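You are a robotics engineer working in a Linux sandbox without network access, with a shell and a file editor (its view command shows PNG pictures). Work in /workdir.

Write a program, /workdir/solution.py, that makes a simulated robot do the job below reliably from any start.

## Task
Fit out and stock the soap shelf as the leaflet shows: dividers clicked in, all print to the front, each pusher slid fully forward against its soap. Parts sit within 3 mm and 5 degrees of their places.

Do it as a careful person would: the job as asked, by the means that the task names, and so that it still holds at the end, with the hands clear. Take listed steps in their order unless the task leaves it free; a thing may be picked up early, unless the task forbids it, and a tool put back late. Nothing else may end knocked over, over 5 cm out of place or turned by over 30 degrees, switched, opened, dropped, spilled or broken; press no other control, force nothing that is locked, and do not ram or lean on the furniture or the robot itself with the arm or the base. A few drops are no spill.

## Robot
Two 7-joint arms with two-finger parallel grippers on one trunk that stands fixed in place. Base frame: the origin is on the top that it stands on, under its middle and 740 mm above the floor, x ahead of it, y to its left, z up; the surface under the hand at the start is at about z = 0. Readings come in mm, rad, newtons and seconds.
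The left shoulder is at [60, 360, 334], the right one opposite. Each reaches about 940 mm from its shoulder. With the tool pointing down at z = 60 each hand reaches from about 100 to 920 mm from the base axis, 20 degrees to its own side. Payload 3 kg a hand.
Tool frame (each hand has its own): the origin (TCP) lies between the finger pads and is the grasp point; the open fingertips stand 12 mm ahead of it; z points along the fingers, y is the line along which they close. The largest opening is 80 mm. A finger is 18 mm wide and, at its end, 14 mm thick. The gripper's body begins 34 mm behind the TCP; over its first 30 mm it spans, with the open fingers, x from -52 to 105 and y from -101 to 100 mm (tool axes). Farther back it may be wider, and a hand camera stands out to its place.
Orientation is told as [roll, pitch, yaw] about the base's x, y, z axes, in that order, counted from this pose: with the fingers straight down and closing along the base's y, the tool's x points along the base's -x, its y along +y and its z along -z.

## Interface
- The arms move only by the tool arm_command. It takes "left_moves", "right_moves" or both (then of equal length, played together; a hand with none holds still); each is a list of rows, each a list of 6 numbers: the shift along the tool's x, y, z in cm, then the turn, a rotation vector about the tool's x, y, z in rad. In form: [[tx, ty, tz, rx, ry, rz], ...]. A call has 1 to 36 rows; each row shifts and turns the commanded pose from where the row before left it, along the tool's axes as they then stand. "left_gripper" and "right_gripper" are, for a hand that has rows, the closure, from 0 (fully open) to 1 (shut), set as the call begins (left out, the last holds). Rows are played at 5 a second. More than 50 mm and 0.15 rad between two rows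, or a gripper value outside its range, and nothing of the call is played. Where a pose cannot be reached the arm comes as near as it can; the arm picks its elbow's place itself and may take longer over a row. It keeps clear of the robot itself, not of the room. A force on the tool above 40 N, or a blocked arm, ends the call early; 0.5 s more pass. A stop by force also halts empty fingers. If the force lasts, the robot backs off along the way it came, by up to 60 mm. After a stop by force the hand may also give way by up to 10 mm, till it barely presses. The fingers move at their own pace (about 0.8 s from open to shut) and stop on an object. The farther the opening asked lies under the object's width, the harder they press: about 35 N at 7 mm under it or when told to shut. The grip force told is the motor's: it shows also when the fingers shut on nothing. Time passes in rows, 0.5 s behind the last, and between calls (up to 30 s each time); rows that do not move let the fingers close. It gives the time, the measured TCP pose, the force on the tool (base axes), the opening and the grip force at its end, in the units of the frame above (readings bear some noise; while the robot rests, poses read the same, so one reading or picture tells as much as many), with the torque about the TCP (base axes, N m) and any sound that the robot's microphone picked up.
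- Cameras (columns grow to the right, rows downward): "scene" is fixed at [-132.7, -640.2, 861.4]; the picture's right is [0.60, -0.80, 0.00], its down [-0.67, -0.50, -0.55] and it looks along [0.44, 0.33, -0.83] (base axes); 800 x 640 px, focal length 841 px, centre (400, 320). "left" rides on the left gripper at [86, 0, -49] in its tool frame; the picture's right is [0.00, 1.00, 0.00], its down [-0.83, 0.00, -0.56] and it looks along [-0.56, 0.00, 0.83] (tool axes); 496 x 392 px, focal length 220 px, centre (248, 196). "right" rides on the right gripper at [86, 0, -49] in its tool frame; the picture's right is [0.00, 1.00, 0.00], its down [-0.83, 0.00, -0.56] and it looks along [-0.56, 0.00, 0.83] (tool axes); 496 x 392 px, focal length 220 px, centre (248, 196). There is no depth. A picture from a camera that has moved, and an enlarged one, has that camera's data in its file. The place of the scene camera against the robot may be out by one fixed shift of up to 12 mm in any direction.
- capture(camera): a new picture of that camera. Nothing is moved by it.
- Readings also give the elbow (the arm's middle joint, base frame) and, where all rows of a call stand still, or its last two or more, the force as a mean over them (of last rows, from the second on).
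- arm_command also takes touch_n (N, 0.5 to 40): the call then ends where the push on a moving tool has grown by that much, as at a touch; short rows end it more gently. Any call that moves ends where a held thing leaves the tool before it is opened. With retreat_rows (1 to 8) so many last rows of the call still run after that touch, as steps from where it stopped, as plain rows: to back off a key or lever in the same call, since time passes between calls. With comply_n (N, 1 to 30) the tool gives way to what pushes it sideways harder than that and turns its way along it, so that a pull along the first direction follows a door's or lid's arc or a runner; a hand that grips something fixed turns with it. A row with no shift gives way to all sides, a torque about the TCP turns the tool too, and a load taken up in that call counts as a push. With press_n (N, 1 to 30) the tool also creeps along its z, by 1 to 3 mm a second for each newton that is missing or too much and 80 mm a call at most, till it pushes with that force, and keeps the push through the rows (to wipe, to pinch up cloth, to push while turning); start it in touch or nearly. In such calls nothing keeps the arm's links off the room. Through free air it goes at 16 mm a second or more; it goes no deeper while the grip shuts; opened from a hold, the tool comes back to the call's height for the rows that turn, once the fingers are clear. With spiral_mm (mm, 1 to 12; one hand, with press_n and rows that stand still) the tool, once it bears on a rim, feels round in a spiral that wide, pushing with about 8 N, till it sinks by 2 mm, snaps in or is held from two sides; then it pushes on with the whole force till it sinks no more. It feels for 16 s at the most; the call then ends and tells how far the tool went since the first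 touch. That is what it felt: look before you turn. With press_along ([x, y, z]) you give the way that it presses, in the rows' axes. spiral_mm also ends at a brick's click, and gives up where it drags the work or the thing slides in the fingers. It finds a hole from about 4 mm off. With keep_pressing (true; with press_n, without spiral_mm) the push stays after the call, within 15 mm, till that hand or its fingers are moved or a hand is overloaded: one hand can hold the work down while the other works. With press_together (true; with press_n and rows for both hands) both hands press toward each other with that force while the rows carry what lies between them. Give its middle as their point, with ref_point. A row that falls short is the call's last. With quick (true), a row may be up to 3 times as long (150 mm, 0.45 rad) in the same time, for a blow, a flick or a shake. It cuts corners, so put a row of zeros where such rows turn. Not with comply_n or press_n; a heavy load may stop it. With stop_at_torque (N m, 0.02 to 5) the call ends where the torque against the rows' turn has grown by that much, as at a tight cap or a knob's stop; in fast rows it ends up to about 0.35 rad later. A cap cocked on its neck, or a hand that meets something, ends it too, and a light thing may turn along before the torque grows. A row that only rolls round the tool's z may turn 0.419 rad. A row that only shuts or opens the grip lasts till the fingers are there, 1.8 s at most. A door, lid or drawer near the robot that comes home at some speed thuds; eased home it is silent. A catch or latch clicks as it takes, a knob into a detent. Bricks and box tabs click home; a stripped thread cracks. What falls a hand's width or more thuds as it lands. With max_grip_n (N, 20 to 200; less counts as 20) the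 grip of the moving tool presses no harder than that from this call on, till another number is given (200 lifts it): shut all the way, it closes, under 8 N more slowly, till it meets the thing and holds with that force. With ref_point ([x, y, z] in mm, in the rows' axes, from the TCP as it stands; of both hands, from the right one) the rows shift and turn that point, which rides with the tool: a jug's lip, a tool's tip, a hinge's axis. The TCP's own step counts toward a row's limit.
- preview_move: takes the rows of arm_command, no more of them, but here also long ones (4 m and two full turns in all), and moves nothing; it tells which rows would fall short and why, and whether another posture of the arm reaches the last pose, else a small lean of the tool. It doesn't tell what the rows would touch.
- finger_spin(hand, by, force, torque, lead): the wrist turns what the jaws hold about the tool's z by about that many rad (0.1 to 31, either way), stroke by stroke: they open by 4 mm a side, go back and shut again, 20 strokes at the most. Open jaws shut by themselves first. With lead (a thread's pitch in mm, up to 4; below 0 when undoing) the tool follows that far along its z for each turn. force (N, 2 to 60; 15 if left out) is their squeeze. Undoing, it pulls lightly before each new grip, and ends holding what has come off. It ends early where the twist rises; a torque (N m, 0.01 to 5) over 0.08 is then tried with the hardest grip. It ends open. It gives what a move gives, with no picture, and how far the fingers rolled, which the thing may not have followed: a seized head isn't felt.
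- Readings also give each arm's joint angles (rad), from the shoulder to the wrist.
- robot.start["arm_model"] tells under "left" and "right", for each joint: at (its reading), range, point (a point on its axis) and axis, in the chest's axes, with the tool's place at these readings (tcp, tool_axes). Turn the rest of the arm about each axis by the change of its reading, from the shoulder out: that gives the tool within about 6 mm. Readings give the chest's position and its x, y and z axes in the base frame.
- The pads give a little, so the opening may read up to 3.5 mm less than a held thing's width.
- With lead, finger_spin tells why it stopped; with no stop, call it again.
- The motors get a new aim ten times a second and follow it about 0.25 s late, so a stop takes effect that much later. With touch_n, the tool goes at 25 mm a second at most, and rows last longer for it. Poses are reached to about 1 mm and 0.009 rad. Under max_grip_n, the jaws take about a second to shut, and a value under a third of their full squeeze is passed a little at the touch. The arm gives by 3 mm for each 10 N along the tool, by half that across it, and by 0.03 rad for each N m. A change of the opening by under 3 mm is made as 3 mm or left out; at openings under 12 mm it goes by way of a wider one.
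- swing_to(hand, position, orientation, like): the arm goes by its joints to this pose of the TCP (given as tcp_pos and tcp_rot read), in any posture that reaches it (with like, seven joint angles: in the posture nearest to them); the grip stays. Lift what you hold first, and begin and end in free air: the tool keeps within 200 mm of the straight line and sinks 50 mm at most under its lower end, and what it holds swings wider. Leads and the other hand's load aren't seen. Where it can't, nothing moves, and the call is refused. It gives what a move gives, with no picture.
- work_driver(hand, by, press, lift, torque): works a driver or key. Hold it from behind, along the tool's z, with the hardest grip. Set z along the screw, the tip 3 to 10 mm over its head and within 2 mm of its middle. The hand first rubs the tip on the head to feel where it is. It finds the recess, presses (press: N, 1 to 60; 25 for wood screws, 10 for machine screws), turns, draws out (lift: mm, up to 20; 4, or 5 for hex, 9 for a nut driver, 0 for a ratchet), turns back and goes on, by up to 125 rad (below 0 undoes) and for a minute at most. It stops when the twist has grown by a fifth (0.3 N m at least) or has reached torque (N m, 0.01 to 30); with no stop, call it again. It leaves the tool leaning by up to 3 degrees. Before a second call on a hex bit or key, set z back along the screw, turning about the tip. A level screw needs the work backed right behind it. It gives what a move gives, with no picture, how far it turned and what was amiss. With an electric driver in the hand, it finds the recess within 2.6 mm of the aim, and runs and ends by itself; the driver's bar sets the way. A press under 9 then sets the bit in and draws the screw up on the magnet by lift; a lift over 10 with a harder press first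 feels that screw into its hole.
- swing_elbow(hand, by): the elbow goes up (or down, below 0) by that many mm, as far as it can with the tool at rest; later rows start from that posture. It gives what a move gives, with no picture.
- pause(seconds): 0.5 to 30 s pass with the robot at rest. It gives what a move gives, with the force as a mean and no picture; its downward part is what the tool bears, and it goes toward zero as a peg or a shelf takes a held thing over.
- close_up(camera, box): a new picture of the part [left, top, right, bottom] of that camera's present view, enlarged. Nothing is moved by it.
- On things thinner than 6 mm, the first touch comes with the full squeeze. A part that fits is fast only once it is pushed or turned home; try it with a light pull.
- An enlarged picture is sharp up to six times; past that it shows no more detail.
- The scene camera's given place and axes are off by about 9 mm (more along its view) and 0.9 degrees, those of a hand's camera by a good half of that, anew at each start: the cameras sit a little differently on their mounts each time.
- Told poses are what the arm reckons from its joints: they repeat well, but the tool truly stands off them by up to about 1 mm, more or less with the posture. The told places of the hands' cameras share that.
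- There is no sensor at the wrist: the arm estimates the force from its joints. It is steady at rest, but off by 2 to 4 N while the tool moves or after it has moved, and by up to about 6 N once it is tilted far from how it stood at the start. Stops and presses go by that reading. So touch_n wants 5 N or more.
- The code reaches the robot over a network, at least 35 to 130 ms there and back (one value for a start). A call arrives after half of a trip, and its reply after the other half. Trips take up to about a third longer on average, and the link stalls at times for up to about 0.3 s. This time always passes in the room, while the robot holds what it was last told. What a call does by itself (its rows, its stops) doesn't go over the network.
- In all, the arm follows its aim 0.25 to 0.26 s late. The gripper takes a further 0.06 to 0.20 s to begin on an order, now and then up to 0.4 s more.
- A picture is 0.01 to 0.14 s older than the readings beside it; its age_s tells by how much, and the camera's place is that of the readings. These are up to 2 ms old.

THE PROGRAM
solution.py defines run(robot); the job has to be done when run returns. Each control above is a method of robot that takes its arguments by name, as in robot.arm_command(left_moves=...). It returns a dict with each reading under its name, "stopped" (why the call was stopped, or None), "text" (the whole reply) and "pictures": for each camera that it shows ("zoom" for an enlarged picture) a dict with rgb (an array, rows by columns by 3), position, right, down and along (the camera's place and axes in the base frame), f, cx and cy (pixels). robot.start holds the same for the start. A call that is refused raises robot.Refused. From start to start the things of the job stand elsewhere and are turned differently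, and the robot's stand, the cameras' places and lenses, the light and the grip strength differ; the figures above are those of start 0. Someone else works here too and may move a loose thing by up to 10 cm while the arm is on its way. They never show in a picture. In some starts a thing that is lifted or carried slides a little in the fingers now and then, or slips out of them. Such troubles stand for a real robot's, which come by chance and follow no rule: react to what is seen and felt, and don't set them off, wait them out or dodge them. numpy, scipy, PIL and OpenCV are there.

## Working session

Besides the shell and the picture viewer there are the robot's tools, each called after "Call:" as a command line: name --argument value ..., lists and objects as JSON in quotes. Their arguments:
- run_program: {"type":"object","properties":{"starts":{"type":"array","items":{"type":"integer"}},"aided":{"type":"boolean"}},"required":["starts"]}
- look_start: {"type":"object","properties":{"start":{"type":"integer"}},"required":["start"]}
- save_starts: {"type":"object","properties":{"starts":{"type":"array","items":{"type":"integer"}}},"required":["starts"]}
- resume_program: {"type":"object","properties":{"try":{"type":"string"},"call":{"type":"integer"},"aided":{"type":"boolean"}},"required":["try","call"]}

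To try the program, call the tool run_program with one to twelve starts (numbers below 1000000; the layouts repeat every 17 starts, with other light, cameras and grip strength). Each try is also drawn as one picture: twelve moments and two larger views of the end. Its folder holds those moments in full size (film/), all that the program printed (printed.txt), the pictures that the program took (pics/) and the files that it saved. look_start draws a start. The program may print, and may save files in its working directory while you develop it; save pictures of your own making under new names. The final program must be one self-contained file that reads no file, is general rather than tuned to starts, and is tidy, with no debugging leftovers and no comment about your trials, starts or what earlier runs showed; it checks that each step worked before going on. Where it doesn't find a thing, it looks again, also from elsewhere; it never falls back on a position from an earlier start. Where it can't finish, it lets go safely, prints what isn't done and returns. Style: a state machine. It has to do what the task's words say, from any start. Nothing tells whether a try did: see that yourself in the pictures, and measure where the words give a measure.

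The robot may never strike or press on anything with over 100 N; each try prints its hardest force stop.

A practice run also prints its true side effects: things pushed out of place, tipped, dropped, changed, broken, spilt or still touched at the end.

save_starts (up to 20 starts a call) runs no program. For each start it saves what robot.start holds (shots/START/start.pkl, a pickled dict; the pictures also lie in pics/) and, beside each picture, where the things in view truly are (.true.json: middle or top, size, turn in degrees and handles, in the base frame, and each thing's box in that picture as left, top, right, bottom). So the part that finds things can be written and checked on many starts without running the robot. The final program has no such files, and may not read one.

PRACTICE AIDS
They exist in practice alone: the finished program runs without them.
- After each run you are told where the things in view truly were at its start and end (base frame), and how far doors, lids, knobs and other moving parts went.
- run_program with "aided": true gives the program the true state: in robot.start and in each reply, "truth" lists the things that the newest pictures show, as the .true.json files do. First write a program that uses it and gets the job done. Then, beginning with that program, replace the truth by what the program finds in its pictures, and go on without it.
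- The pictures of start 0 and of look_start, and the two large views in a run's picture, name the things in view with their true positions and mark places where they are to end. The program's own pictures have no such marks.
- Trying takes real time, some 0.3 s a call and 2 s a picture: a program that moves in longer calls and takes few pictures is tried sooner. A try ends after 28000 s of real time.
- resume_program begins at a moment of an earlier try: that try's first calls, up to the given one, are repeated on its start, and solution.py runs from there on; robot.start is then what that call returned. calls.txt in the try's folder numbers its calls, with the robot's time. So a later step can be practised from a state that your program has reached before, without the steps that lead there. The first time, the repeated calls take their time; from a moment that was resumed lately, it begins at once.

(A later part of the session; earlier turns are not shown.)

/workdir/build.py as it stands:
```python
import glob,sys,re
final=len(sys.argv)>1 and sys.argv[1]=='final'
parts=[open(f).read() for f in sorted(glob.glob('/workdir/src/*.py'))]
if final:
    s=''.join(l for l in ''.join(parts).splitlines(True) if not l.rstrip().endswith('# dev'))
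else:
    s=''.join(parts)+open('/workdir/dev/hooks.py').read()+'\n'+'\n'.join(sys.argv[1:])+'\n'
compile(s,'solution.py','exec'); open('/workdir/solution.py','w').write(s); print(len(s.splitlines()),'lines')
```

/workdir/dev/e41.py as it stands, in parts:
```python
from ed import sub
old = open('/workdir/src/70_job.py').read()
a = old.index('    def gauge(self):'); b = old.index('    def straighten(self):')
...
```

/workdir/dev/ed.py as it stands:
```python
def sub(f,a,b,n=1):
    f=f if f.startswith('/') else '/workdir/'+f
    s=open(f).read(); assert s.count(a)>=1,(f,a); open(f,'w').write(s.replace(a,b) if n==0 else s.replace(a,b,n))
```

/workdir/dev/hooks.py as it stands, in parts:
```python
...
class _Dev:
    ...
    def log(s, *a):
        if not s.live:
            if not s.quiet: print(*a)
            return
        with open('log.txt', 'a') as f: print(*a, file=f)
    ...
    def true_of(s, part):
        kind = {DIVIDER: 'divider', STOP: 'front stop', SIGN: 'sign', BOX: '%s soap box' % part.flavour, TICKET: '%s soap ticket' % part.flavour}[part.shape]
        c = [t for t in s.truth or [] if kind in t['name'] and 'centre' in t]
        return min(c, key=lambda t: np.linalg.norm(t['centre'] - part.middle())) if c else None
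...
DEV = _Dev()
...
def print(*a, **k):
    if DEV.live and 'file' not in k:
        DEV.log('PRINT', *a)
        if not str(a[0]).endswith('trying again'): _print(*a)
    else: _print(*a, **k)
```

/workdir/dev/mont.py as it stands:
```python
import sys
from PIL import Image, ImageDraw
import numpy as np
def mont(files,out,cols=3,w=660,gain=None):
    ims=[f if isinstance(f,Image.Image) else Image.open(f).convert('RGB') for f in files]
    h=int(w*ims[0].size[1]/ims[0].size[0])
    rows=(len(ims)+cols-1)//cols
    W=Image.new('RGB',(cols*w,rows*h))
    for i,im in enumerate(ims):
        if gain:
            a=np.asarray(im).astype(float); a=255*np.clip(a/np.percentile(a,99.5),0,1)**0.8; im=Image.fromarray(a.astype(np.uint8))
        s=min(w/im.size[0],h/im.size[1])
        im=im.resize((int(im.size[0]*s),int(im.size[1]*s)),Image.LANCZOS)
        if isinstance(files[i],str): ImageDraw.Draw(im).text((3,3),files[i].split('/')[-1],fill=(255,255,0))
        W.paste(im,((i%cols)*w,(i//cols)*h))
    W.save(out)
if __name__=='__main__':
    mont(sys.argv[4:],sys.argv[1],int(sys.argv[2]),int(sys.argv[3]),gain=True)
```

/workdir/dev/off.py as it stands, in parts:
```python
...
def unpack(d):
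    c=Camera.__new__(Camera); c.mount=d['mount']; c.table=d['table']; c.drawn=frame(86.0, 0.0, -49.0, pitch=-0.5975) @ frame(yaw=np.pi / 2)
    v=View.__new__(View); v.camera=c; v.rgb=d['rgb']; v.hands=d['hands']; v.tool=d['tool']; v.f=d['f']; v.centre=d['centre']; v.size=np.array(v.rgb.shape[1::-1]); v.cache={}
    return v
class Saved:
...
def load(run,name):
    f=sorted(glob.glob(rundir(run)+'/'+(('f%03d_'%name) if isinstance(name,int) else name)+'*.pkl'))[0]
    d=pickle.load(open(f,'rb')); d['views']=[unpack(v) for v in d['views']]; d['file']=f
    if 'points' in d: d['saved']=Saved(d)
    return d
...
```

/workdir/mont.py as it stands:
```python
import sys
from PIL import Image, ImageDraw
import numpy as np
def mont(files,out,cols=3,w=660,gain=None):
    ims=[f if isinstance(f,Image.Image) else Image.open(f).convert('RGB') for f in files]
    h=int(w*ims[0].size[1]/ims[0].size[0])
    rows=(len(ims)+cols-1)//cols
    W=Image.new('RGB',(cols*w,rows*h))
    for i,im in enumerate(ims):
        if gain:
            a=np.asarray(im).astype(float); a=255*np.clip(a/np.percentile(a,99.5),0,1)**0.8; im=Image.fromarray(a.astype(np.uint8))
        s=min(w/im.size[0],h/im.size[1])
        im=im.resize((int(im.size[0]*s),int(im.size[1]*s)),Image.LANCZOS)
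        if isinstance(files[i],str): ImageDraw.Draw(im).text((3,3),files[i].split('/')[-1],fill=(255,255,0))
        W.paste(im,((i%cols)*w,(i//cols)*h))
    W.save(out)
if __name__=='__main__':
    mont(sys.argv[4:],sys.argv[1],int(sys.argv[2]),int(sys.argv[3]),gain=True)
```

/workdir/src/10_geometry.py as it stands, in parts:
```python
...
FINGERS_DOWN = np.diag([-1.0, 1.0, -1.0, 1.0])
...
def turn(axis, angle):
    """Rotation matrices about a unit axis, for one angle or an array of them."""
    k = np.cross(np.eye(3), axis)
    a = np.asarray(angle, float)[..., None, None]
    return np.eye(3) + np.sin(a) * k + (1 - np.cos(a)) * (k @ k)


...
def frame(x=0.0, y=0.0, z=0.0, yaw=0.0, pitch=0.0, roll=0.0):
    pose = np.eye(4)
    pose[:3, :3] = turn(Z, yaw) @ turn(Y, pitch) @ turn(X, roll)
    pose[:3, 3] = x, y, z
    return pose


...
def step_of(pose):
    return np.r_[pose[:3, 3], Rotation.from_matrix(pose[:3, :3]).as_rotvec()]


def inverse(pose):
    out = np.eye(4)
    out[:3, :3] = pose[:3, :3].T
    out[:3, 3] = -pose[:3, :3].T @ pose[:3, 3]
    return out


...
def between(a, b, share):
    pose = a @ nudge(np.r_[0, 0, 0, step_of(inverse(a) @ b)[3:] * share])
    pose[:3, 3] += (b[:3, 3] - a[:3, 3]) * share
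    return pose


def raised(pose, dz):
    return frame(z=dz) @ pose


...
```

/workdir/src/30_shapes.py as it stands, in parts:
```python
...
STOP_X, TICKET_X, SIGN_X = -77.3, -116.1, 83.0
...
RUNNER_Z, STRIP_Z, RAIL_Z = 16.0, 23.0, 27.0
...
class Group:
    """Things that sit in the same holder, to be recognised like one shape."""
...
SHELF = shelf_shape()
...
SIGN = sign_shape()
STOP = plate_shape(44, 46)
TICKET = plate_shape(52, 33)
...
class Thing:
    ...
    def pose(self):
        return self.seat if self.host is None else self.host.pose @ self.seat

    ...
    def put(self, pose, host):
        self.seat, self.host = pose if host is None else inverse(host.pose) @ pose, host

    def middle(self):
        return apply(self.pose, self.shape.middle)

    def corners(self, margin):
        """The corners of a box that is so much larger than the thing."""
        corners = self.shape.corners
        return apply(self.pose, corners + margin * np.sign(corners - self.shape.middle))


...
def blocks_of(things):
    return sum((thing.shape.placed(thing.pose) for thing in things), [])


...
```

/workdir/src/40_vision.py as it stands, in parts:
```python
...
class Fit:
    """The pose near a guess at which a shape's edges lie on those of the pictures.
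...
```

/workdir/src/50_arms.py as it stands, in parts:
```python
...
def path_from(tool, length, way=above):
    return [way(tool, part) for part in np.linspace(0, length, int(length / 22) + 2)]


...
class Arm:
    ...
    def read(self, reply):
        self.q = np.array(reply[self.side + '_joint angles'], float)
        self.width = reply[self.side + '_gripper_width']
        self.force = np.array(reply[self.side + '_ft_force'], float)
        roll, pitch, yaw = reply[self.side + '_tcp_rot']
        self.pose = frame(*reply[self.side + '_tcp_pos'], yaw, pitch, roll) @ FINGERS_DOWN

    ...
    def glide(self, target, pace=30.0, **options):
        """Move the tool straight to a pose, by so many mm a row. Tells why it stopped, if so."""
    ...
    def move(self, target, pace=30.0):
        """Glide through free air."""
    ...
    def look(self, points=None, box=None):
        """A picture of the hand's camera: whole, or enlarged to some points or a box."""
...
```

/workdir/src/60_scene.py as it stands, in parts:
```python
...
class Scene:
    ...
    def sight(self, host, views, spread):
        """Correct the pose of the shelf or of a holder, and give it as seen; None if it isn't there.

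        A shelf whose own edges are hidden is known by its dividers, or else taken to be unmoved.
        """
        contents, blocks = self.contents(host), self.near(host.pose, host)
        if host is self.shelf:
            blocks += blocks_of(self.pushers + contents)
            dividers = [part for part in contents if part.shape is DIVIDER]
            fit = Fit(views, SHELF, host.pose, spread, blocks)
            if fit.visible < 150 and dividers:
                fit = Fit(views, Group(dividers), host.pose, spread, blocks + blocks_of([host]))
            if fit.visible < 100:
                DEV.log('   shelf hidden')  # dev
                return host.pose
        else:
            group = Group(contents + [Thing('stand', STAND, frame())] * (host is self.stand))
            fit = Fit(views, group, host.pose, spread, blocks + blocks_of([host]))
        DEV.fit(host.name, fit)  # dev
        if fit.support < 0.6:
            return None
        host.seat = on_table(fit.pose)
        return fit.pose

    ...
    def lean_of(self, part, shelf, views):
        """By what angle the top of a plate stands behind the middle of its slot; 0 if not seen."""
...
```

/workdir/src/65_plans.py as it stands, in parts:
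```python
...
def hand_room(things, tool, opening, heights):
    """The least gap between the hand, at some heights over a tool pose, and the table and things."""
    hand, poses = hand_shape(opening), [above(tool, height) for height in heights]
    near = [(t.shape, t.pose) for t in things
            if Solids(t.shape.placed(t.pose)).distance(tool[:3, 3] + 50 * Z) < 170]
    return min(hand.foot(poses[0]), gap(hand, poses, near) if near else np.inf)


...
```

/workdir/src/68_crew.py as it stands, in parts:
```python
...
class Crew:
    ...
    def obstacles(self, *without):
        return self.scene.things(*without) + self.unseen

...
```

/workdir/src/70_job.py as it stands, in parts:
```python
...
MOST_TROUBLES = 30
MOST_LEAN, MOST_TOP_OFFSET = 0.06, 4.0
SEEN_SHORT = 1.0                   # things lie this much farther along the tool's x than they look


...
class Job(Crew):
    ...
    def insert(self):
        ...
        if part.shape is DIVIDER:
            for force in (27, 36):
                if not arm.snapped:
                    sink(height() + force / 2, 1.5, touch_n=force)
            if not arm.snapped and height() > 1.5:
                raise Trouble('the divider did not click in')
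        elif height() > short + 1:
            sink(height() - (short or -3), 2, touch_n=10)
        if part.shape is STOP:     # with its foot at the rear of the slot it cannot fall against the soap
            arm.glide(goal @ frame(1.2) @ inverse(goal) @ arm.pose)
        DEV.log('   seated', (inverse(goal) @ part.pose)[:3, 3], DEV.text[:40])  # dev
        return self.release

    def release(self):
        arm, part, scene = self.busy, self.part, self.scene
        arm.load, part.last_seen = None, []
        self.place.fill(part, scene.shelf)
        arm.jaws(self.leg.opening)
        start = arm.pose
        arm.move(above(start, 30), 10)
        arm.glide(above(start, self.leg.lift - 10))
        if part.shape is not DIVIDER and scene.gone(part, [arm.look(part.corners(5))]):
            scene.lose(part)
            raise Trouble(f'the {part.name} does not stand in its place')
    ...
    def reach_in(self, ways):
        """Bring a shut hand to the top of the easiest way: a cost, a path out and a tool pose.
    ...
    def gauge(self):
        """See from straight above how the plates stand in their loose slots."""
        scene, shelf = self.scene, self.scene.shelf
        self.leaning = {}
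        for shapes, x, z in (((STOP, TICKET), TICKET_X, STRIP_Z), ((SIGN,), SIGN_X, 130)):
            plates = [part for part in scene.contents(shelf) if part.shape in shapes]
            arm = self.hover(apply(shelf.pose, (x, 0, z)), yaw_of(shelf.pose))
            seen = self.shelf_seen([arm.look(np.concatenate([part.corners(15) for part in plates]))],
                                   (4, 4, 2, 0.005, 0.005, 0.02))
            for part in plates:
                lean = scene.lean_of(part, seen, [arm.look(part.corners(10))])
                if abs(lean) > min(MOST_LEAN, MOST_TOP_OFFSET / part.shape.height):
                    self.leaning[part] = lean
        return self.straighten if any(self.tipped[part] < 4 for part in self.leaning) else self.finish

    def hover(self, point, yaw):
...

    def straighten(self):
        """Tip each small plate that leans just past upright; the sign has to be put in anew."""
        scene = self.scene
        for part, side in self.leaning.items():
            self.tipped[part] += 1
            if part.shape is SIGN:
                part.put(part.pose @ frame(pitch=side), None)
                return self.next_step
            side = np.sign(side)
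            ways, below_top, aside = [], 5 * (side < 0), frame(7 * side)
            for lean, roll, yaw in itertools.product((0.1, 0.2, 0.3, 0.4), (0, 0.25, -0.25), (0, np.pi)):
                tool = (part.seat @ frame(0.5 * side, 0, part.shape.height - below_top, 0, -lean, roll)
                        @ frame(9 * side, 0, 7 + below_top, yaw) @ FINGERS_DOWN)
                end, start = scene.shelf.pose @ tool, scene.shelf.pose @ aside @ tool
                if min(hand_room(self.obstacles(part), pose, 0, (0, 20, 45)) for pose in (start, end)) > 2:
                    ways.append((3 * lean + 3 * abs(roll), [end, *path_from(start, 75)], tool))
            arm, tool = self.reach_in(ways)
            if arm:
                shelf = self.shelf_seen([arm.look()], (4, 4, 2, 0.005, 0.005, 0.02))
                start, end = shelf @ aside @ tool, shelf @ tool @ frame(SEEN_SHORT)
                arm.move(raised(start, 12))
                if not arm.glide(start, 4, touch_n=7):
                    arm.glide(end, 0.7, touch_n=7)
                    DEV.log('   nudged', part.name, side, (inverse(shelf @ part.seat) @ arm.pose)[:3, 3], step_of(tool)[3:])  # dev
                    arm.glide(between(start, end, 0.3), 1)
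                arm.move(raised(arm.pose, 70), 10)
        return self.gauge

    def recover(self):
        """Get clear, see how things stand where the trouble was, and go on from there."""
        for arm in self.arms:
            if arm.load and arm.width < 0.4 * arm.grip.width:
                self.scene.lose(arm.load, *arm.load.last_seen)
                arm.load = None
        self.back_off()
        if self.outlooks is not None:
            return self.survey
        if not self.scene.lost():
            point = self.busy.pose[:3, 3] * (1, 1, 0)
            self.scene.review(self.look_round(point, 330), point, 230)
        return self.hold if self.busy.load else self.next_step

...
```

```bash
cd /workdir && grep 'LEAN\|nudged\|seated' runs/033_start16/log.txt | grep -v 'LEAN front' | cut -c1-90 | head -50
cat > dev/x40.py <<'EOF'
def probe(job):
    scene, shelf = job.scene, job.scene.shelf
    def truth(part):
        job.arms[0].robot.capture(camera='scene'); t = DEV.true_of(part)
        return (t['tilt'], t['centre'][0], t['centre'][2]) if t else None
    job.gauge()
    for part, side in job.leaning.items():
        if part.shape is not TICKET: continue
        side = np.sign(side); ways, below_top, aside = [], 5 * (side < 0), frame(7 * side)
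        for lean, roll, yaw in itertools.product((0.1, 0.2, 0.3, 0.4), (0,), (0, np.pi)):
            tool = (part.seat @ frame(0.5 * side, 0, part.shape.height - below_top, 0, -lean, roll) @ frame(9 * side, 0, 7 + below_top, yaw) @ FINGERS_DOWN)
            end, start = shelf.pose @ tool, shelf.pose @ aside @ tool
            if min(hand_room(job.obstacles(part), pose, 0, (0, 20, 45)) for pose in (start, end)) > 2:
                ways.append((3 * lean + 3 * abs(roll), [end, *path_from(start, 75)], tool))
        arm, tool = job.reach_in(ways)
        start = shelf.pose @ aside @ tool
        arm.move(raised(start, 12)); arm.glide(start, 4)
        for d in (2.5, 1.5, 0.5, -0.3, -1.0, -1.7, -2.4, -3.1):
            arm.glide(shelf.pose @ frame(d * side) @ tool, 0.7); x = arm.pose[0, 3]
            a = scene.lean_of(part, shelf.pose, [arm.look(part.corners(10))]) if False else 0
            t1 = truth(part)
            arm.glide(shelf.pose @ frame(5 * side) @ tool, 1)
            DEV.log('PROBE', part.name, d, 'x %.1f' % x, t1, 'after', truth(part))
        arm.move(raised(arm.pose, 70), 10)
    raise SystemError
EOF
python3 build.py "$(cat dev/x40.py)" "DEV.opts=dict(resume='/workdir/runs/030_start16/s0835_finish.pkl',script=probe,set=dict(leaning={},tipped=collections.Counter()))"
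```

```text
   LEAN ocean ticket 7.1 true 8
   LEAN rose ticket 3.5 true 4
   LEAN lemon ticket 6.9 true 8
   LEAN sign -3.6 true 4
   nudged ocean ticket 1.0 [10.33  1.37 40.7 ] [-3.14  0.   -0.16]
   nudged rose ticket 1.0 [ 9.99  0.28 40.9 ] [-3.14  0.   -0.16]
   nudged lemon ticket 1.0 [10.01  0.18 40.6 ] [-3.14  0.   -0.16]
   seated [-2.   -1.09  2.97] stopped in row 4 (left hand): the force 
   LEAN ocean ticket 7.2 true 8
   LEAN rose ticket -4.1 true 4
   LEAN lemon ticket -1.0 true 0
   LEAN sign -3.8 true 4
   nudged ocean ticket 1.0 [10.46 -0.5  41.  ] [-3.14  0.   -0.16]
   nudged rose ticket -1.0 [-11.56   0.46  37.78] [-3.13  0.   -0.31]
   seated [-1.89 -1.6   3.36] stopped in row 6 (left hand): the force 
   LEAN ocean ticket 7.0 true 8
   LEAN rose ticket -4.8 true 4
   LEAN lemon ticket -1.4 true 0
   LEAN sign 1.3 true 1
   nudged ocean ticket 1.0 [10.14  0.36 40.3 ] [-3.14  0.   -0.16]
   nudged rose ticket -1.0 [-11.49  -0.91  37.74] [-3.13  0.   -0.31]
   LEAN ocean ticket -2.7 true 0
   LEAN rose ticket -5.8 true 4
   LEAN lemon ticket -2.7 true 0
   LEAN sign 1.5 true 2
   nudged rose ticket -1.0 [-11.88   0.    38.82] [-3.13  0.   -0.31]
   seated [-2.68 -1.09  3.24] stopped in row 4 (left hand): the force 
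   LEAN ocean ticket -0.6 true 0
   LEAN rose ticket -0.1 true 0
   LEAN lemon ticket -0.9 true 0
   LEAN sign -3.6 true 4
   seated [-1.49 -1.05  3.54] stopped in row 7 (left hand): the force 
   LEAN ocean ticket -1.0 true 0
   LEAN rose ticket -0.3 true 0
   LEAN lemon ticket -1.2 true 0
   LEAN sign 0.2 true 0
2664 lines
```

Call:
resume_program --try "030_start16" --call 828 --aided true

```text
start 16: the program crashed; ended at 1329 s after 137 calls; force stops 0; side effects: none; picture: runs/034_start16/film.png
truly, at the start (base frame, mm): front stop middle [338.0, -241.0, 27.0], turned -96.0 degrees; rose soap ticket middle [259.0, -233.0, 21.0], turned -96.0 degrees; rose soap box middle [307.0, 528.0, 44.0], turned -30.0 degrees; rose soap box middle [122.0, 154.0, 44.0], turned 170.0 degrees; front stop middle [378.0, -245.0, 27.0], turned -96.0 degrees; lemon soap ticket middle [298.0, -237.0, 21.0], turned -96.0 degrees; lemon soap box middle [271.0, 427.0, 44.0], turned 128.0 degrees; lemon soap box middle [232.0, 316.0, 44.0], turned 32.0 degrees; front stop middle [418.0, -249.0, 27.0], turned -96.0 degrees; ocean soap ticket middle [219.0, -229.0, 21.0], turned -96.0 degrees; ocean soap box middle [404.0, 317.0, 44.0], turned -131.0 degrees; ocean soap box middle [530.0, 450.0, 44.0], turned -24.0 degrees; offer sign middle [449.0, 474.0, 82.0], turned -92.0 degrees; divider middle [318.0, -38.0, 30.0], turned -90.0 degrees; divider middle [318.0, -74.0, 30.0], turned -90.0 degrees; divider middle [318.0, -110.0, 30.0], turned -90.0 degrees
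truly, at the end (base frame, mm): rose soap ticket middle [231.0, 217.0, 28.0], turned -90.0 degrees; rose soap box middle [293.0, 217.0, 60.0], turned -90.0 degrees; rose soap box middle [325.0, 217.0, 60.0], turned -90.0 degrees; lemon soap ticket middle [231.0, 150.0, 28.0], turned -90.0 degrees; lemon soap box middle [325.0, 151.0, 60.0], turned -90.0 degrees; lemon soap box middle [293.0, 152.0, 60.0], turned -90.0 degrees; ocean soap ticket middle [231.0, 84.0, 28.0], turned -90.0 degrees; ocean soap box middle [325.0, 84.0, 60.0], turned -90.0 degrees; ocean soap box middle [293.0, 86.0, 60.0], turned -90.0 degrees; offer sign middle [427.0, 151.0, 89.0], turned -90.0 degrees; divider middle [349.0, 118.0, 38.0], turned -90.0 degrees; divider middle [349.0, 184.0, 38.0], turned -90.0 degrees; divider middle [349.0, 52.0, 38.0], turned -90.0 degrees; divider middle [348.0, 250.0, 38.0], turned -90.0 degrees; middle pusher middle [348.0, 151.0, 44.0], slid to 57.8 (shut 0.0, open 118.0); pusher shelf middle [333.0, 151.0, 13.0], turned -90.0 degrees
truly, parts that move: right pusher slides from 0 (shut) to 118 (open) mm: 58 at the start, 58 to 58 on the way, 58 at the end; middle pusher slides from 0 (shut) to 118 (open) mm: 57.8 at the start, 57.8 to 57.8 on the way, 57.8 at the end; left pusher slides from 0 (shut) to 118 (open) mm: 57.7 at the start, 57.7 to 57.7 on the way, 57.7 at the end
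Traceback (most recent call last):
  File "solution.py", line 2622, in run
    if 'script' in DEV.opts: return DEV.opts['script'](job)
                                    ~~~~~~~~~~~~~~~~~~^^^^^
  File "solution.py", line 2663, in probe
    raise SystemError
SystemError
```

```bash
cd /workdir && grep 'PROBE' runs/034_start16/log.txt | cut -c1-120
```

```text
PROBE ocean ticket 2.5 x 244.8 (5, 234.0, 29.0) after (8, 235.0, 28.0)
PROBE ocean ticket 1.5 x 244.6 (4, 234.0, 29.0) after (7, 235.0, 28.0)
PROBE ocean ticket 0.5 x 242.8 (0, 233.0, 29.0) after (0, 233.0, 29.0)
PROBE ocean ticket -0.3 x 242.7 (0, 233.0, 29.0) after (0, 233.0, 29.0)
PROBE ocean ticket -1.0 x 241.4 (2, 232.0, 29.0) after (2, 232.0, 29.0)
PROBE ocean ticket -1.7 x 241.2 (2, 232.0, 29.0) after (2, 232.0, 29.0)
PROBE ocean ticket -2.4 x 239.6 (7, 232.0, 28.0) after (7, 232.0, 28.0)
PROBE ocean ticket -3.1 x 238.7 (9, 231.0, 28.0) after (8, 231.0, 28.0)
PROBE rose ticket 2.5 x 244.0 (3, 233.0, 29.0) after (4, 234.0, 29.0)
PROBE rose ticket 1.5 x 243.4 (2, 233.0, 29.0) after (2, 233.0, 29.0)
PROBE rose ticket 0.5 x 242.4 (0, 233.0, 29.0) after (0, 233.0, 29.0)
PROBE rose ticket -0.3 x 241.5 (4, 231.0, 29.0) after (4, 231.0, 29.0)
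PROBE rose ticket -1.0 x 241.4 (4, 231.0, 29.0) after (4, 231.0, 29.0)
PROBE rose ticket -1.7 x 239.5 (5, 231.0, 29.0) after (5, 231.0, 29.0)
PROBE rose ticket -2.4 x 238.9 (8, 231.0, 28.0) after (8, 231.0, 28.0)
PROBE rose ticket -3.1 x 238.2 (8, 231.0, 28.0) after (8, 231.0, 28.0)
PROBE lemon ticket 2.5 x 244.4 (4, 233.0, 29.0) after (8, 234.0, 28.0)
PROBE lemon ticket 1.5 x 243.5 (3, 233.0, 29.0) after (8, 234.0, 28.0)
PROBE lemon ticket 0.5 x 242.9 (2, 233.0, 29.0) after (8, 234.0, 28.0)
PROBE lemon ticket -0.3 x 241.3 (2, 232.0, 29.0) after (2, 232.0, 29.0)
PROBE lemon ticket -1.0 x 241.6 (2, 232.0, 29.0) after (2, 232.0, 29.0)
PROBE lemon ticket -1.7 x 241.0 (5, 232.0, 29.0) after (5, 232.0, 29.0)
PROBE lemon ticket -2.4 x 239.9 (5, 232.0, 29.0) after (5, 232.0, 29.0)
PROBE lemon ticket -3.1 x 238.5 (8, 231.0, 28.0) after (8, 231.0, 28.0)
```

```bash
cd /workdir && cat > dev/e42.py <<'EOF'
from ed import sub
sub('src/70_job.py', '''        if part.shape is STOP:     # with its foot at the rear of the slot it cannot fall against the soap
            arm.glide(goal @ frame(1.2) @ inverse(goal) @ arm.pose)
        DEV.log('   seated', (inverse(goal) @ part.pose)[:3, 3], DEV.text[:40])  # dev
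        return self.release
''', '''        DEV.log('   seated', (inverse(goal) @ part.pose)[:3, 3], DEV.text[:40])  # dev
        if part.shape in (STOP, SIGN):
            self.settle(goal)
        return self.release

    def settle(self, goal):
        """Set a plate against the rear wall of its slot, foot and all: there it stands firm."""
        arm, tool = self.busy, inverse(goal) @ self.busy.pose
        tool[0, 3] = 1.1 + (inverse(self.part.seat) if self.part.shape is SIGN else tool)[0, 3]
        arm.glide(goal @ tool, 2)
        tool[:3, :3] = turn(Y, -0.03) @ tool[:3, :3]
        arm.glide(goal @ tool)
''')
old = open('/workdir/src/70_job.py').read()
a = old.index('    def straighten(self):'); b = old.index('    def recover(self):')
new = '''    def straighten(self):
        """Set the plates that lean upright; the sign, which tips so easily, by putting it in anew."""
        for part, lean in self.leaning.items():
            side = np.sign(lean)
            self.tipped[part, side] += 1
            if part.shape is SIGN:
                part.put(part.pose @ frame(pitch=lean), None)
                return self.next_step
            self.tip_back(part, side, 0.8 * self.tipped[part, side] - 0.3)
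        return self.gauge

    def tip_back(self, part, side, past):
        """Push the top of a plate with the side of the shut fingers, to so far past its slot's middle."""
        shelf, ways, below_top, aside = self.scene.shelf.pose, [], 5 * (side < 0), frame(8 * side)
        for lean, roll, yaw in itertools.product((0.1, 0.2, 0.3, 0.4), (0, 0.25, -0.25), (0, np.pi)):
            end = (part.seat @ frame(-side * past, 0, part.shape.height - below_top, 0, -lean, roll)
                   @ frame(9 * side, 0, 7 + below_top, yaw) @ FINGERS_DOWN)
            path = [shelf @ end, *path_from(shelf @ aside @ end, 75)]
            if min(hand_room(self.obstacles(part), pose, 0, (0, 20, 45)) for pose in path[:2]) > 2:
                ways.append((3 * lean + 3 * abs(roll), path, end))
        arm, end = self.reach_in(ways)
        if arm:
            start, end = shelf @ aside @ end, shelf @ end
            arm.move(raised(start, 12))
            if not arm.glide(start, 4, touch_n=7):
                arm.glide(end, 0.6, touch_n=7)
                DEV.log('   nudged', part.name, side, arm.pose[:3, 3], step_of(end)[3:])  # dev
                arm.glide(between(start, end, 0.3), 1)
            arm.move(raised(arm.pose, 70), 10)

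'''
open('/workdir/src/70_job.py','w').write(old[:a]+new+old[b:])
sub('src/70_job.py', '''SEEN_SHORT = 1.0                   # things lie this much farther along the tool's x than they look
''', '')
sub('src/70_job.py', 'MOST_LEAN, MOST_TOP_OFFSET = 0.06, 4.0', 'MOST_LEAN, MOST_TOP_OFFSET = 0.068, 4.0')
sub('src/70_job.py', '''        self.leaning = {}
        for shapes, x, z in (((STOP, TICKET), TICKET_X, STRIP_Z), ((SIGN,), SIGN_X, 130)):
''', '''        self.leaning = {}
        for shapes, x, z in (((SIGN,), SIGN_X, 130), ((STOP, TICKET), TICKET_X, STRIP_Z)):
''')
sub('src/70_job.py', '''        return self.straighten if any(self.tipped[part] < 4 for part in self.leaning) else self.finish
''', '''        return self.straighten
''')
sub('src/70_job.py', '''        for part, lean in self.leaning.items():
            side = np.sign(lean)
            self.tipped[part, side] += 1
            if part.shape is SIGN:
                part.put(part.pose @ frame(pitch=lean), None)
                return self.next_step
            self.tip_back(part, side, 0.8 * self.tipped[part, side] - 0.3)
        return self.gauge
''', '''        sides = [(part, np.sign(lean)) for part, lean in self.leaning.items()]
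        sides = [key for key in sides if self.tipped[key] < 4]
        for part, side in sides:
            self.tipped[part, side] += 1
            if part.shape is SIGN:
                part.put(part.pose @ frame(pitch=self.leaning[part]), None)
                return self.next_step
            self.tip_back(part, side, 0.8 * self.tipped[part, side] - 0.3)
        return self.gauge if sides else self.finish
''')
EOF
cd dev && python3 e42.py && cat off.py | head -40 && sed -n '/^class Fit/,/^def calibrate/p' ../src/40_vision.py
```

```text
import pickle,time,json,glob,os,sys
for _f in sorted(glob.glob('/workdir/src/*.py'))+['/workdir/dev/hooks.py']: exec(compile(open(_f).read(),_f,'exec'))
from PIL import Image, ImageDraw
from mont import mont
LAY=json.load(open('/workdir/v/layouts.json'))
def unpack(d):
    c=Camera.__new__(Camera); c.mount=d['mount']; c.table=d['table']; c.drawn=frame(86.0, 0.0, -49.0, pitch=-0.5975) @ frame(yaw=np.pi / 2)
    v=View.__new__(View); v.camera=c; v.rgb=d['rgb']; v.hands=d['hands']; v.tool=d['tool']; v.f=d['f']; v.centre=d['centre']; v.size=np.array(v.rgb.shape[1::-1]); v.cache={}
    return v
class Saved:
    def __init__(s,d): s.points,s.ways,s.own=d['points'],d['ways'],d['own']
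    def placed(s,p): return [(p@a,b) for a,b in s.own]
def rundir(r):
    if os.path.isdir('/workdir/runs/'+r): return '/workdir/runs/'+r
    return sorted(glob.glob('/workdir/runs/%s*'%r))[-1] if not os.path.isdir(r) else r
def load(run,name):
    f=sorted(glob.glob(rundir(run)+'/'+(('f%03d_'%name) if isinstance(name,int) else name)+'*.pkl'))[0]
    d=pickle.load(open(f,'rb')); d['views']=[unpack(v) for v in d['views']]; d['file']=f
    if 'points' in d: d['saved']=Saved(d)
    return d
def gray(a,s=1): return Image.fromarray(np.uint8(np.clip(a*255*s,0,255))).convert('RGB')
def draw(v,items,up=2,blocks=(),label='',every=1):
    a=v.rgb.astype(float); a=255*np.clip(a/np.percentile(a,99.5),0,1)**0.7
    im=Image.fromarray(a.astype(np.uint8)).resize((a.shape[1]*up,a.shape[0]*up),Image.BICUBIC); d=ImageDraw.Draw(im)
    B=list(blocks)+[x for s,p in items for x in s.placed(p)]
    for k,(s,p) in enumerate(items):
        px,ok=v.sees(apply(p,s.points[::every]),B)
        for u in (px[ok]+.5)*up-.5: d.rectangle([u[0]-.6,u[1]-.6,u[0]+.6,u[1]+.6],fill=[(255,0,0),(0,255,255),(255,0,255)][k%3])
    d.text((4,4),label,fill=(255,255,0))
    return im
import __main__
class Refused(Exception): pass
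__main__.Refused=Refused
def job_at(run,name): return _restore(sorted(glob.glob(rundir(run)+'/s*%s*.pkl'%name))[-1],None)[0]
class Fit:
    """The pose near a guess at which a shape's edges lie on those of the pictures.

    The spread tells how far off the guess may be: three shifts and three turns in the shape's
    axes, about the pivot. Support is the share of visible edge points that found their edge.
    """

    def __init__(self, views, shape, guess, spread, blocks=(), pivot=(0, 0, 0)):
        self.views, self.shape, self.guess = views, shape, guess
        self.blocks, self.pivot = list(blocks), np.array(pivot, float)
        self.spread = np.maximum(np.array(spread, float), 1e-5)
        self.change, self.support, self.marks = np.zeros(6), 0.0, []
        self.visible = sum(len(trace.points) for trace in self.traces())
        if self.visible:
            self.search()
            for reach in (3, 2, 2):
                self.refine(reach)

    @property
    def pose(self):
        return self.guess @ frame(*self.pivot) @ nudge(self.change) @ frame(*-self.pivot)

    def traces(self):
        traces = [Trace(v, self.shape, self.pose, self.blocks, self.pivot) for v in self.views]
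        traces = [t for t in traces if len(t.points)]
        return traces if sum(len(t.points) for t in traces) > 12 else []

    def search(self):
        """Try many poses within the spread, keeping the best while the tolerance narrows."""
        random, traces = np.random.default_rng(0), self.traces()
        swings = [np.percentile(np.linalg.norm(t.jacobian * self.spread, axis=1), 80) for t in traces]
        weights = fair_weights(traces)
        drawn = np.bincount(random.choice(len(weights), 400, p=weights), minlength=len(weights))
        drawn = np.split(drawn, np.cumsum([len(t.points) for t in traces]))
        tries = random.uniform(-1, 1, (1500, 6)) * self.spread
        tries[0] = 0
        scan = np.linspace(-1, 1, 81)[:, None] * self.spread
        for share in (1 / 8, 1 / 16, 1 / 32, 1 / 64, 1 / 128):
            score = -0.5 * ((tries / self.spread) ** 2).sum(1)
            for trace, swing, count in zip(traces, swings, drawn):
                if count.any():
                    edges = trace.view.edges_near(min(swing * share + 0.5, 20))
                    score += trace.worth(count > 0, tries, edges) @ count[count > 0]
            best = tries[np.argsort(-score)[:20]]
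            if max(swings) * share < 0.5:
                break
            near = best.repeat(40, 0) + random.normal(0, share, (800, 6)) * self.spread
            lines = [np.where(np.arange(6) == axis, scan, best[0]) for axis in range(6)]
            tries = np.clip(np.concatenate([best, near, *lines]), -self.spread, self.spread)
        self.change = best[0]

    def refine(self, reach):
        traces = self.traces()
        found = [t.nearest(reach) for t in traces]
        if sum(good.sum() for _, good in found) < 8:
            self.support = 0.0
            return
        self.marks = [(t.view, t.points[good], t.across[good],
                       t.pixels[good] + offset[good, None] * t.across[good])
                      for t, (offset, good) in zip(traces, found)]
        jacobian = np.concatenate([t.jacobian for t in traces])
        offset, good = (np.concatenate(part) for part in zip(*found))
        step = robust_step(jacobian[good], offset[good], self.spread / 2, self.change)
        self.change += step
        self.support = fair_weights(traces) @ (good & (abs(offset - jacobian @ step) < 1.3))


def calibrate(camera, shelf, marks):
```

```bash
cd /workdir/dev && cat > t40.py <<'EOF'
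from off import *
# all saved shelf fits with a wide spread: narrow against wide
rows=[]
for f in sorted(glob.glob('/workdir/runs/03[03]*/f*_shelf.pkl')):
    d=pickle.load(open(f,'rb'))
    if d['spread'][0]<4: continue
    dd=step_of(inverse(d['guess'])@d['pose'])
    if np.linalg.norm(dd[:2])<1.8: continue
    V=[unpack(v) for v in d['views']]; S=Saved(d)
    w=Fit(V,S,d['guess'],d['spread'],d['blocks']); n=Fit(V,S,d['guess'],np.minimum(d['spread'],(1.5,1.5,2,1,1,0.01)),d['blocks'])
    print(f.split('/')[-2][-8:],f.split('/')[-1][:4],d['shape'],'n',w.visible,'wide %.2f'%w.support,w.change[:3].round(1),'narrow %.2f'%n.support,n.change[:3].round(1))
EOF
python3 t40.py | head -50
```

```text
_start16 f055 SHELF n 658 wide 0.94 [0.5 2.  0.3] narrow 0.95 [0.5 2.  0.3]
_start16 f127 SHELF n 256 wide 0.92 [-1.9  1.1  0.1] narrow 0.93 [-1.5  0.9  0.6]
_start16 f147 SHELF n 504 wide 0.93 [-1.4  2.3  0. ] narrow 0.93 [-1.4  2.1  0.1]
0_start3 f059 SHELF n 664 wide 0.92 [-0.8 -1.8 -0. ] narrow 0.92 [-0.8 -1.6 -0.1]
0_start3 f184 None n 353 wide 0.95 [-6.  -1.   1.3] narrow 0.94 [-0.  -0.9  1.4]
0_start3 f196 SHELF n 1768 wide 0.76 [ 4.7  1.5 -1.6] narrow 0.53 [2.3 0.8 0.2]
0_start4 f049 SHELF n 540 wide 0.96 [ 1.8  0.5 -0.2] narrow 0.96 [ 1.8  0.5 -0.2]
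0_start4 f075 SHELF n 472 wide 0.97 [-1.4 -1.2 -0.5] narrow 0.97 [-1.3 -1.2 -0.5]
0_start4 f112 SHELF n 249 wide 0.92 [-1.9  1.4  0.3] narrow 0.95 [-1.4  1.1  1.1]
0_start4 f141 SHELF n 1173 wide 0.79 [-2.1  0.9 -0.4] narrow 0.81 [-2.   0.7 -0.5]
0_start6 f064 SHELF n 332 wide 0.93 [-1.9 -1.8 -1.8] narrow 0.92 [-1.8 -1.2 -1.7]
0_start9 f035 SHELF n 514 wide 0.97 [-2.1 -0.1  0.4] narrow 0.97 [-2.1 -0.1  0.4]
_start16 f209 SHELF n 155 wide 0.82 [3.7 0.7 0.4] narrow 0.77 [ 0.6  0.5 -0.2]
_start16 f239 SHELF n 168 wide 0.77 [ 6.1  0.6 -0.4] narrow 0.77 [1.  1.  0.1]
_start16 f242 SHELF n 1453 wide 0.88 [-3.3 -0.4 -0.5] narrow 0.88 [-3.3 -0.4 -0.5]
_start16 f324 SHELF n 154 wide 0.86 [3.4 1.  0.4] narrow 0.77 [ 0.4  0.5 -0.4]
```

```bash
cd /workdir && cat > dev/e43.py <<'EOF'
from ed import sub
sub('src/40_vision.py', '''def calibrate(camera, shelf, marks):''', '''def steady_fit(views, shape, guess, spread, blocks):
    """A fit that takes a thing to have stayed where it was, unless it fits clearly better elsewhere."""
    fit = Fit(views, shape, guess, np.minimum(spread, 2), blocks)
    if fit.support > 0.88 or max(spread) <= 2:
        return fit
    moved = Fit(views, shape, guess, spread, blocks)
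    return moved if moved.support > max(0.6, fit.support + 0.12 * (fit.support > 0.6)) else fit


def calibrate(camera, shelf, marks):''')
sub('src/60_scene.py', "fit = Fit(views, SHELF, host.pose, spread, blocks)", "fit = steady_fit(views, SHELF, host.pose, spread, blocks)")
sub('src/60_scene.py', "fit = Fit(views, Group(dividers), host.pose, spread, blocks + blocks_of([host]))", "fit = steady_fit(views, Group(dividers), host.pose, spread, blocks + blocks_of([host]))")
EOF
cd dev && python3 e43.py && cd .. && python3 build.py "DEV.opts=dict(resume='/workdir/runs/030_start16/s0835_finish.pkl',state='gauge',set=dict(leaning={},tipped=collections.Counter()))"
```

```text
2658 lines
```

Call:
resume_program --try "030_start16" --call 828 --aided true

```text
start 16: the program ran to its end; ended at 1573 s after 362 calls; force stops 0; side effects: none; picture: runs/035_start16/film.png
truly, at the start (base frame, mm): front stop middle [338.0, -241.0, 27.0], turned -96.0 degrees; rose soap ticket middle [259.0, -233.0, 21.0], turned -96.0 degrees; rose soap box middle [307.0, 528.0, 44.0], turned -30.0 degrees; rose soap box middle [122.0, 154.0, 44.0], turned 170.0 degrees; front stop middle [378.0, -245.0, 27.0], turned -96.0 degrees; lemon soap ticket middle [298.0, -237.0, 21.0], turned -96.0 degrees; lemon soap box middle [271.0, 427.0, 44.0], turned 128.0 degrees; lemon soap box middle [232.0, 316.0, 44.0], turned 32.0 degrees; front stop middle [418.0, -249.0, 27.0], turned -96.0 degrees; ocean soap ticket middle [219.0, -229.0, 21.0], turned -96.0 degrees; ocean soap box middle [404.0, 317.0, 44.0], turned -131.0 degrees; ocean soap box middle [530.0, 450.0, 44.0], turned -24.0 degrees; offer sign middle [449.0, 474.0, 82.0], turned -92.0 degrees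; divider middle [318.0, -38.0, 30.0], turned -90.0 degrees; divider middle [318.0, -74.0, 30.0], turned -90.0 degrees; divider middle [318.0, -110.0, 30.0], turned -90.0 degrees
truly, at the end (base frame, mm): front stop middle [272.0, 151.0, 35.0], turned -90.0 degrees; rose soap ticket middle [234.0, 217.0, 29.0], turned -90.0 degrees; rose soap box middle [293.0, 217.0, 60.0], turned -90.0 degrees; rose soap box middle [325.0, 217.0, 60.0], turned -90.0 degrees; front stop middle [271.0, 217.0, 35.0], turned -90.0 degrees; lemon soap ticket middle [235.0, 150.0, 28.0], turned -90.0 degrees; lemon soap box middle [325.0, 151.0, 60.0], turned -90.0 degrees; lemon soap box middle [293.0, 152.0, 60.0], turned -90.0 degrees; front stop middle [272.0, 84.0, 35.0], turned -90.0 degrees; ocean soap ticket middle [235.0, 84.0, 28.0], turned -90.0 degrees; ocean soap box middle [325.0, 84.0, 60.0], turned -90.0 degrees; ocean soap box middle [293.0, 86.0, 60.0], turned -90.0 degrees; offer sign middle [423.0, 153.0, 48.0], turned -90.0 degrees; divider middle [349.0, 118.0, 38.0], turned -90.0 degrees; divider middle [349.0, 184.0, 38.0], turned -90.0 degrees; divider middle [349.0, 52.0, 38.0], turned -90.0 degrees
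Not done: sign, sign (it leans), ocean ticket (it leans), lemon ticket (it leans)
```

```bash
cd /workdir && grep 'LEAN\|nudged\|seated\|touched\|TROUBLE\|VERDICT\|held sign' runs/035_start16/log.txt | grep -v 'LEAN front' | cut -c1-100 | head -50
```

```text
   LEAN sign -3.8 true 4
   LEAN ocean ticket 7.2 true 8
   LEAN rose ticket 3.9 true 4
   LEAN lemon ticket 7.1 true 8
   fit 210 held sign sup 0.76 n 886 d [-0.68 -1.18  3.6 ] [-7.2 11.9  1. ]
   touched sign (0, 0) [ 2.14  0.55 17.48] 15.0
   touched sign (0, 1.6) [-0.27  0.84 16.99] 15.0
   touched sign (0, -1.6) [-1.38 -1.54  3.19] 15.0
   seated [-0.87 -1.45  3.3 ] stopped in row 5 (left hand): the force 
   LEAN sign 1.8 true 2
   LEAN ocean ticket 7.4 true 8
   LEAN rose ticket 3.9 true 4
   LEAN lemon ticket 7.3 true 8
   fit 239 held sign sup 0.77 n 880 d [-0.62  0.35  3.15] [-4.3 13.2  0.3]
   touched sign (0, 0) [ 0.28  1.11 18.05] 15.0
   touched sign (0, 1.6) [ 0.59  1.19 17.75] 15.0
   touched sign (0, -1.6) [-0.2  -1.93 17.65] 15.0
   touched sign (1.6, 0) [ 1.7   0.78 17.76] 15.0
   touched sign (-1.6, 0) [-1.04 -0.58 16.45] 15.0
   seated [-1.73 -0.78  3.66] stopped in row 7 (left hand): the force 
   LEAN sign 3.7 true 4
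   LEAN ocean ticket 7.2 true 8
   LEAN rose ticket 3.6 true 3
   LEAN lemon ticket 7.1 true 8
   fit 268 held sign sup 0.73 n 882 d [-0.58 -0.53  2.51] [-5.6 19.7  0.9]
   touched sign (0, 0) [ 1.61 -1.26 16.79] 15.0
   touched sign (0, 1.6) [ 0.74  1.65 16.78] 15.0
   touched sign (0, -1.6) [ 0.11 -1.43 16.68] 15.0
   touched sign (1.6, 0) [ 1.85  0.85 17.08] 15.0
   touched sign (-1.6, 0) [-1.98 -0.9  16.79] 15.0
   touched sign (0, 3.4) [ 1.09  2.77 16.68] 15.0
   touched sign (0, -3.4) [ 0.52 -3.06 16.68] 15.0
   touched sign (3.4, 0) [ 5.02  0.48 -2.42] 15.0
   seated [ 5.02  0.48 -2.42] 
VERDICT ['divider ?', 'ocean ticket [ 1.4 -0.  -0.5] tilt 8 yaw -0', 'lemon ticket [ 1.8 -0.  -0.5] 
```

```bash
cd /workdir && grep -v 'swing\|refused\|review' runs/035_start16/log.txt | cut -c1-150 | awk '/seated/{p=8} p>0{print; p--}' | head -30; echo ......; grep -v 'swing\|refused\|review' runs/035_start16/log.txt | cut -c1-150 | grep -n -B14 'touched sign (3.4, 0)' | head -20; echo .....; grep -v 'swing\|refused\|review' runs/035_start16/log.txt | cut -c1-130 | tail -14; grep 'closed\|resting sign\|TRUE sign' runs/035_start16/log.txt | cut -c1-120
```

```text
   seated [-0.87 -1.45  3.3 ] stopped in row 5 (left hand): the force 
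    glide l [433.9 150.7 158.4] err [-0.3 -0.   0. ] [-0. -0. -0.] F [-1. -0. -1.] w 3.1  
    glide l [433.9 150.7 158.4] err [-0.9 -0.6  0.1] [ 4. 11. -1.] F [-3.  0. -1.] w 3.2  
== release  call 923 t=1251 real=62
    glide l [433.  150.7 188.7] err [ 0.4  0.2 -0.6] [0. 0. 0.] F [-1. -1. -2.] w 12.2  
    glide l [432.7 150.7 261.7] err [-0.3 -0.1 -0.1] [0. 0. 0.] F [-1. -2. -2.] w 12.2  
== next_step  call 927 t=1256 real=65
== inspect  call 927 t=1256 real=65
   seated [-1.73 -0.78  3.66] stopped in row 7 (left hand): the force 
    glide l [433.8 150.3 157.7] err [-0.3  0.4  0.2] [-3.  4. -0.] F [-3. -1.  1.] w 3.1  
    glide l [433.8 150.3 157.7] err [-1.1 -0.5  0.1] [3. 6. 5.] F [-4. -0.  2.] w 3.2  
== release  call 1052 t=1393 real=139
    glide l [432.4 149.8 187.8] err [-0.6  0.8 -0.7] [0. 0. 0.] F [-1. -1. -0.] w 12.2  
    glide l [432.  149.8 260.7] err [ 0.6 -0.3  0.1] [0. 0. 0.] F [-0.  0. -1.] w 12.2  
== next_step  call 1056 t=1398 real=142
== inspect  call 1056 t=1398 real=142
   seated [ 5.02  0.48 -2.42] 
    glide l [437.6 153.7 153.2] err [ 0.6 -0.6 -0.2] [ 2. -6. -0.] F [ 2. -1. -1.] w 3.2  
    glide l [437.6 153.7 153.2] err [-0.6 -0.1 -0.1] [-4.  9.  7.] F [ 2. -1. -2.] w 3.2  
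== release  call 1170 t=1536 real=224
    glide l [435.4 153.6 182.7] err [ 0.1 -0.4  0.4] [0. 0. 0.] F [-0. -1. -1.] w 12.2  
    glide l [435.  153.6 255.7] err [-0.4  0.6 -0.5] [0. 0. 0.] F [-0. -1. -0.] w 12.2  
== next_step  call 1174 t=1541 real=226
== inspect  call 1174 t=1541 real=226
......
245-   complied [ 1.87  3.03 16.69]
246-    glide l [438.5 154.5 180.3] err [-0.1  0.3 -0.4] [0. 0. 2.] F [-0. -1. -2.] w 3.1  
247-    glide l [436.6 149.2 175.6] err [-0.2  0.   0.7] [-4. -1. -5.] F [-1. -0. -1.] w 3.1 {'touch_n': 10} 
248-    glide l [436.6 149.2 173.6] err [ 0.  -0.2  0.1] [-1.  6.  4.] F [-1. -0. -0.] w 3.1 {'touch_n': 10} 
249-    glide l [436.6 149.2 172.1] err [-0.2 -0.1  0.2] [ 3. -4. -5.] F [-1. -0.  2.] w 3.1 {'touch_n': 10} 
250-    glide l [436.4 149.1 152.6] err [ 0.1  0.  19.7] [0. 0. 0.] F [-1. -0.  0.] w 3.1 {'touch_n': 7} stopped in row 3 (left hand): TOUCH
251-   touched sign (0, -3.4) [ 0.52 -3.06 16.68] 15.0
252-    glide l [436.5 149.1 165.3] err [ 0.4 -0.2  7. ] [ 0. -0.  2.] F [-1.  0.  1.] w 3.1 {'touch_n': 13, 'comply_n': 1} stopped in row 6 (left hand): 
253-   complied [ 0.92 -3.26 16.68]
254-    glide l [436.9 148.9 180.3] err [0.2 0.  0.3] [0. 0. 0.] F [-0. -1. -1.] w 3.1  
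255-    glide l [440.  152.6 175.6] err [-0.2 -0.3 -0.6] [ 3. -4. -3.] F [-1. -1. -1.] w 3.1 {'touch_n': 10} 
256-    glide l [440.  152.6 173.6] err [-0.2 -0.3  0.4] [-1.  6.  4.] F [-1. -1. -0.] w 3.1 {'touch_n': 10} 
257-    glide l [440.  152.6 172.1] err [ 0.4  0.8 -0.3] [-4. -1. -5.] F [-1. -1. -0.] w 3.1 {'touch_n': 10} 
258-    glide l [440.4 153.4 152.6] err [0.4 0.3 0.6] [ 0. -4. -0.] F [ 0. -2.  0.] w 3.1 {'touch_n': 7} 
259:   touched sign (3.4, 0) [ 5.02  0.48 -2.42] 15.0
.....
    glide l [440.4 153.4 152.6] err [0.4 0.3 0.6] [ 0. -4. -0.] F [ 0. -2.  0.] w 3.1 {'touch_n': 7} 
   touched sign (3.4, 0) [ 5.02  0.48 -2.42] 15.0
   seated [ 5.02  0.48 -2.42] 
    glide l [437.6 153.7 153.2] err [ 0.6 -0.6 -0.2] [ 2. -6. -0.] F [ 2. -1. -1.] w 3.2  
    glide l [437.6 153.7 153.2] err [-0.6 -0.1 -0.1] [-4.  9.  7.] F [ 2. -1. -2.] w 3.2  
== release  call 1170 t=1536 real=224
    glide l [435.4 153.6 182.7] err [ 0.1 -0.4  0.4] [0. 0. 0.] F [-0. -1. -1.] w 12.2  
    glide l [435.  153.6 255.7] err [-0.4  0.6 -0.5] [0. 0. 0.] F [-0. -1. -0.] w 12.2  
== next_step  call 1174 t=1541 real=226
== inspect  call 1174 t=1541 real=226
   fit 272 shelf sup 0.79 n 1804 d [-3.62 -0.45 -1.04] [ 0.  -0.  -6.7]
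== finish  call 1191 t=1565 real=236
PRINT Not done: sign, sign (it leans), ocean ticket (it leans), lemon ticket (it leans)
VERDICT ['divider ?', 'ocean ticket [ 1.4 -0.  -0.5] tilt 8 yaw -0', 'lemon ticket [ 1.8 -0.  -0.5] tilt 8 yaw -0', 'sign ?']
   fit 207 resting sign sup 0.95 n 476 d [-1.43 -0.33  0.12] [ 0.4 11.8  0.5]
   fit 208 resting sign sup 0.87 n 460 d [-1.74 -0.63  0.08] [-2.7  6.5 -1.4]
   closed 3.2 [ 2.3  0.2 -0.3] [-0.29  1.18 -0.86 -0.01  0.    0.01]
   TRUE sign d [ 0.5 -0.3  0.4] tilt 0 believed 0.1 
   fit 236 resting sign sup 0.90 n 474 d [-0.56 -1.42 -0.01] [6.9 0.7 0.8]
   fit 237 resting sign sup 0.96 n 463 d [3.34 0.13 0.2 ] [  3.8 -14.8  -0.6]
   closed 3.2 [-1.5  0.1  0.6] [-0.31 -0.82  0.46  0.01 -0.    0.  ]
   TRUE sign d [-0.2  1.9 -0.4] tilt 0 believed 0.1 
   fit 265 resting sign sup 1.00 n 472 d [ 0.93 -0.19  0.2 ] [ -4.  -23.4   0.4]
   fit 266 resting sign sup 0.81 n 467 d [ 3.05 -0.53  0.2 ] [7.1 1.2 0.5]
   closed 3.4 [-3.3 -1.5  1.6] [-0.2  -1.27  0.08  0.01  0.    0.  ]
   TRUE sign d [-0.3  0.4 -0.3] tilt 0 believed 0.3 
```

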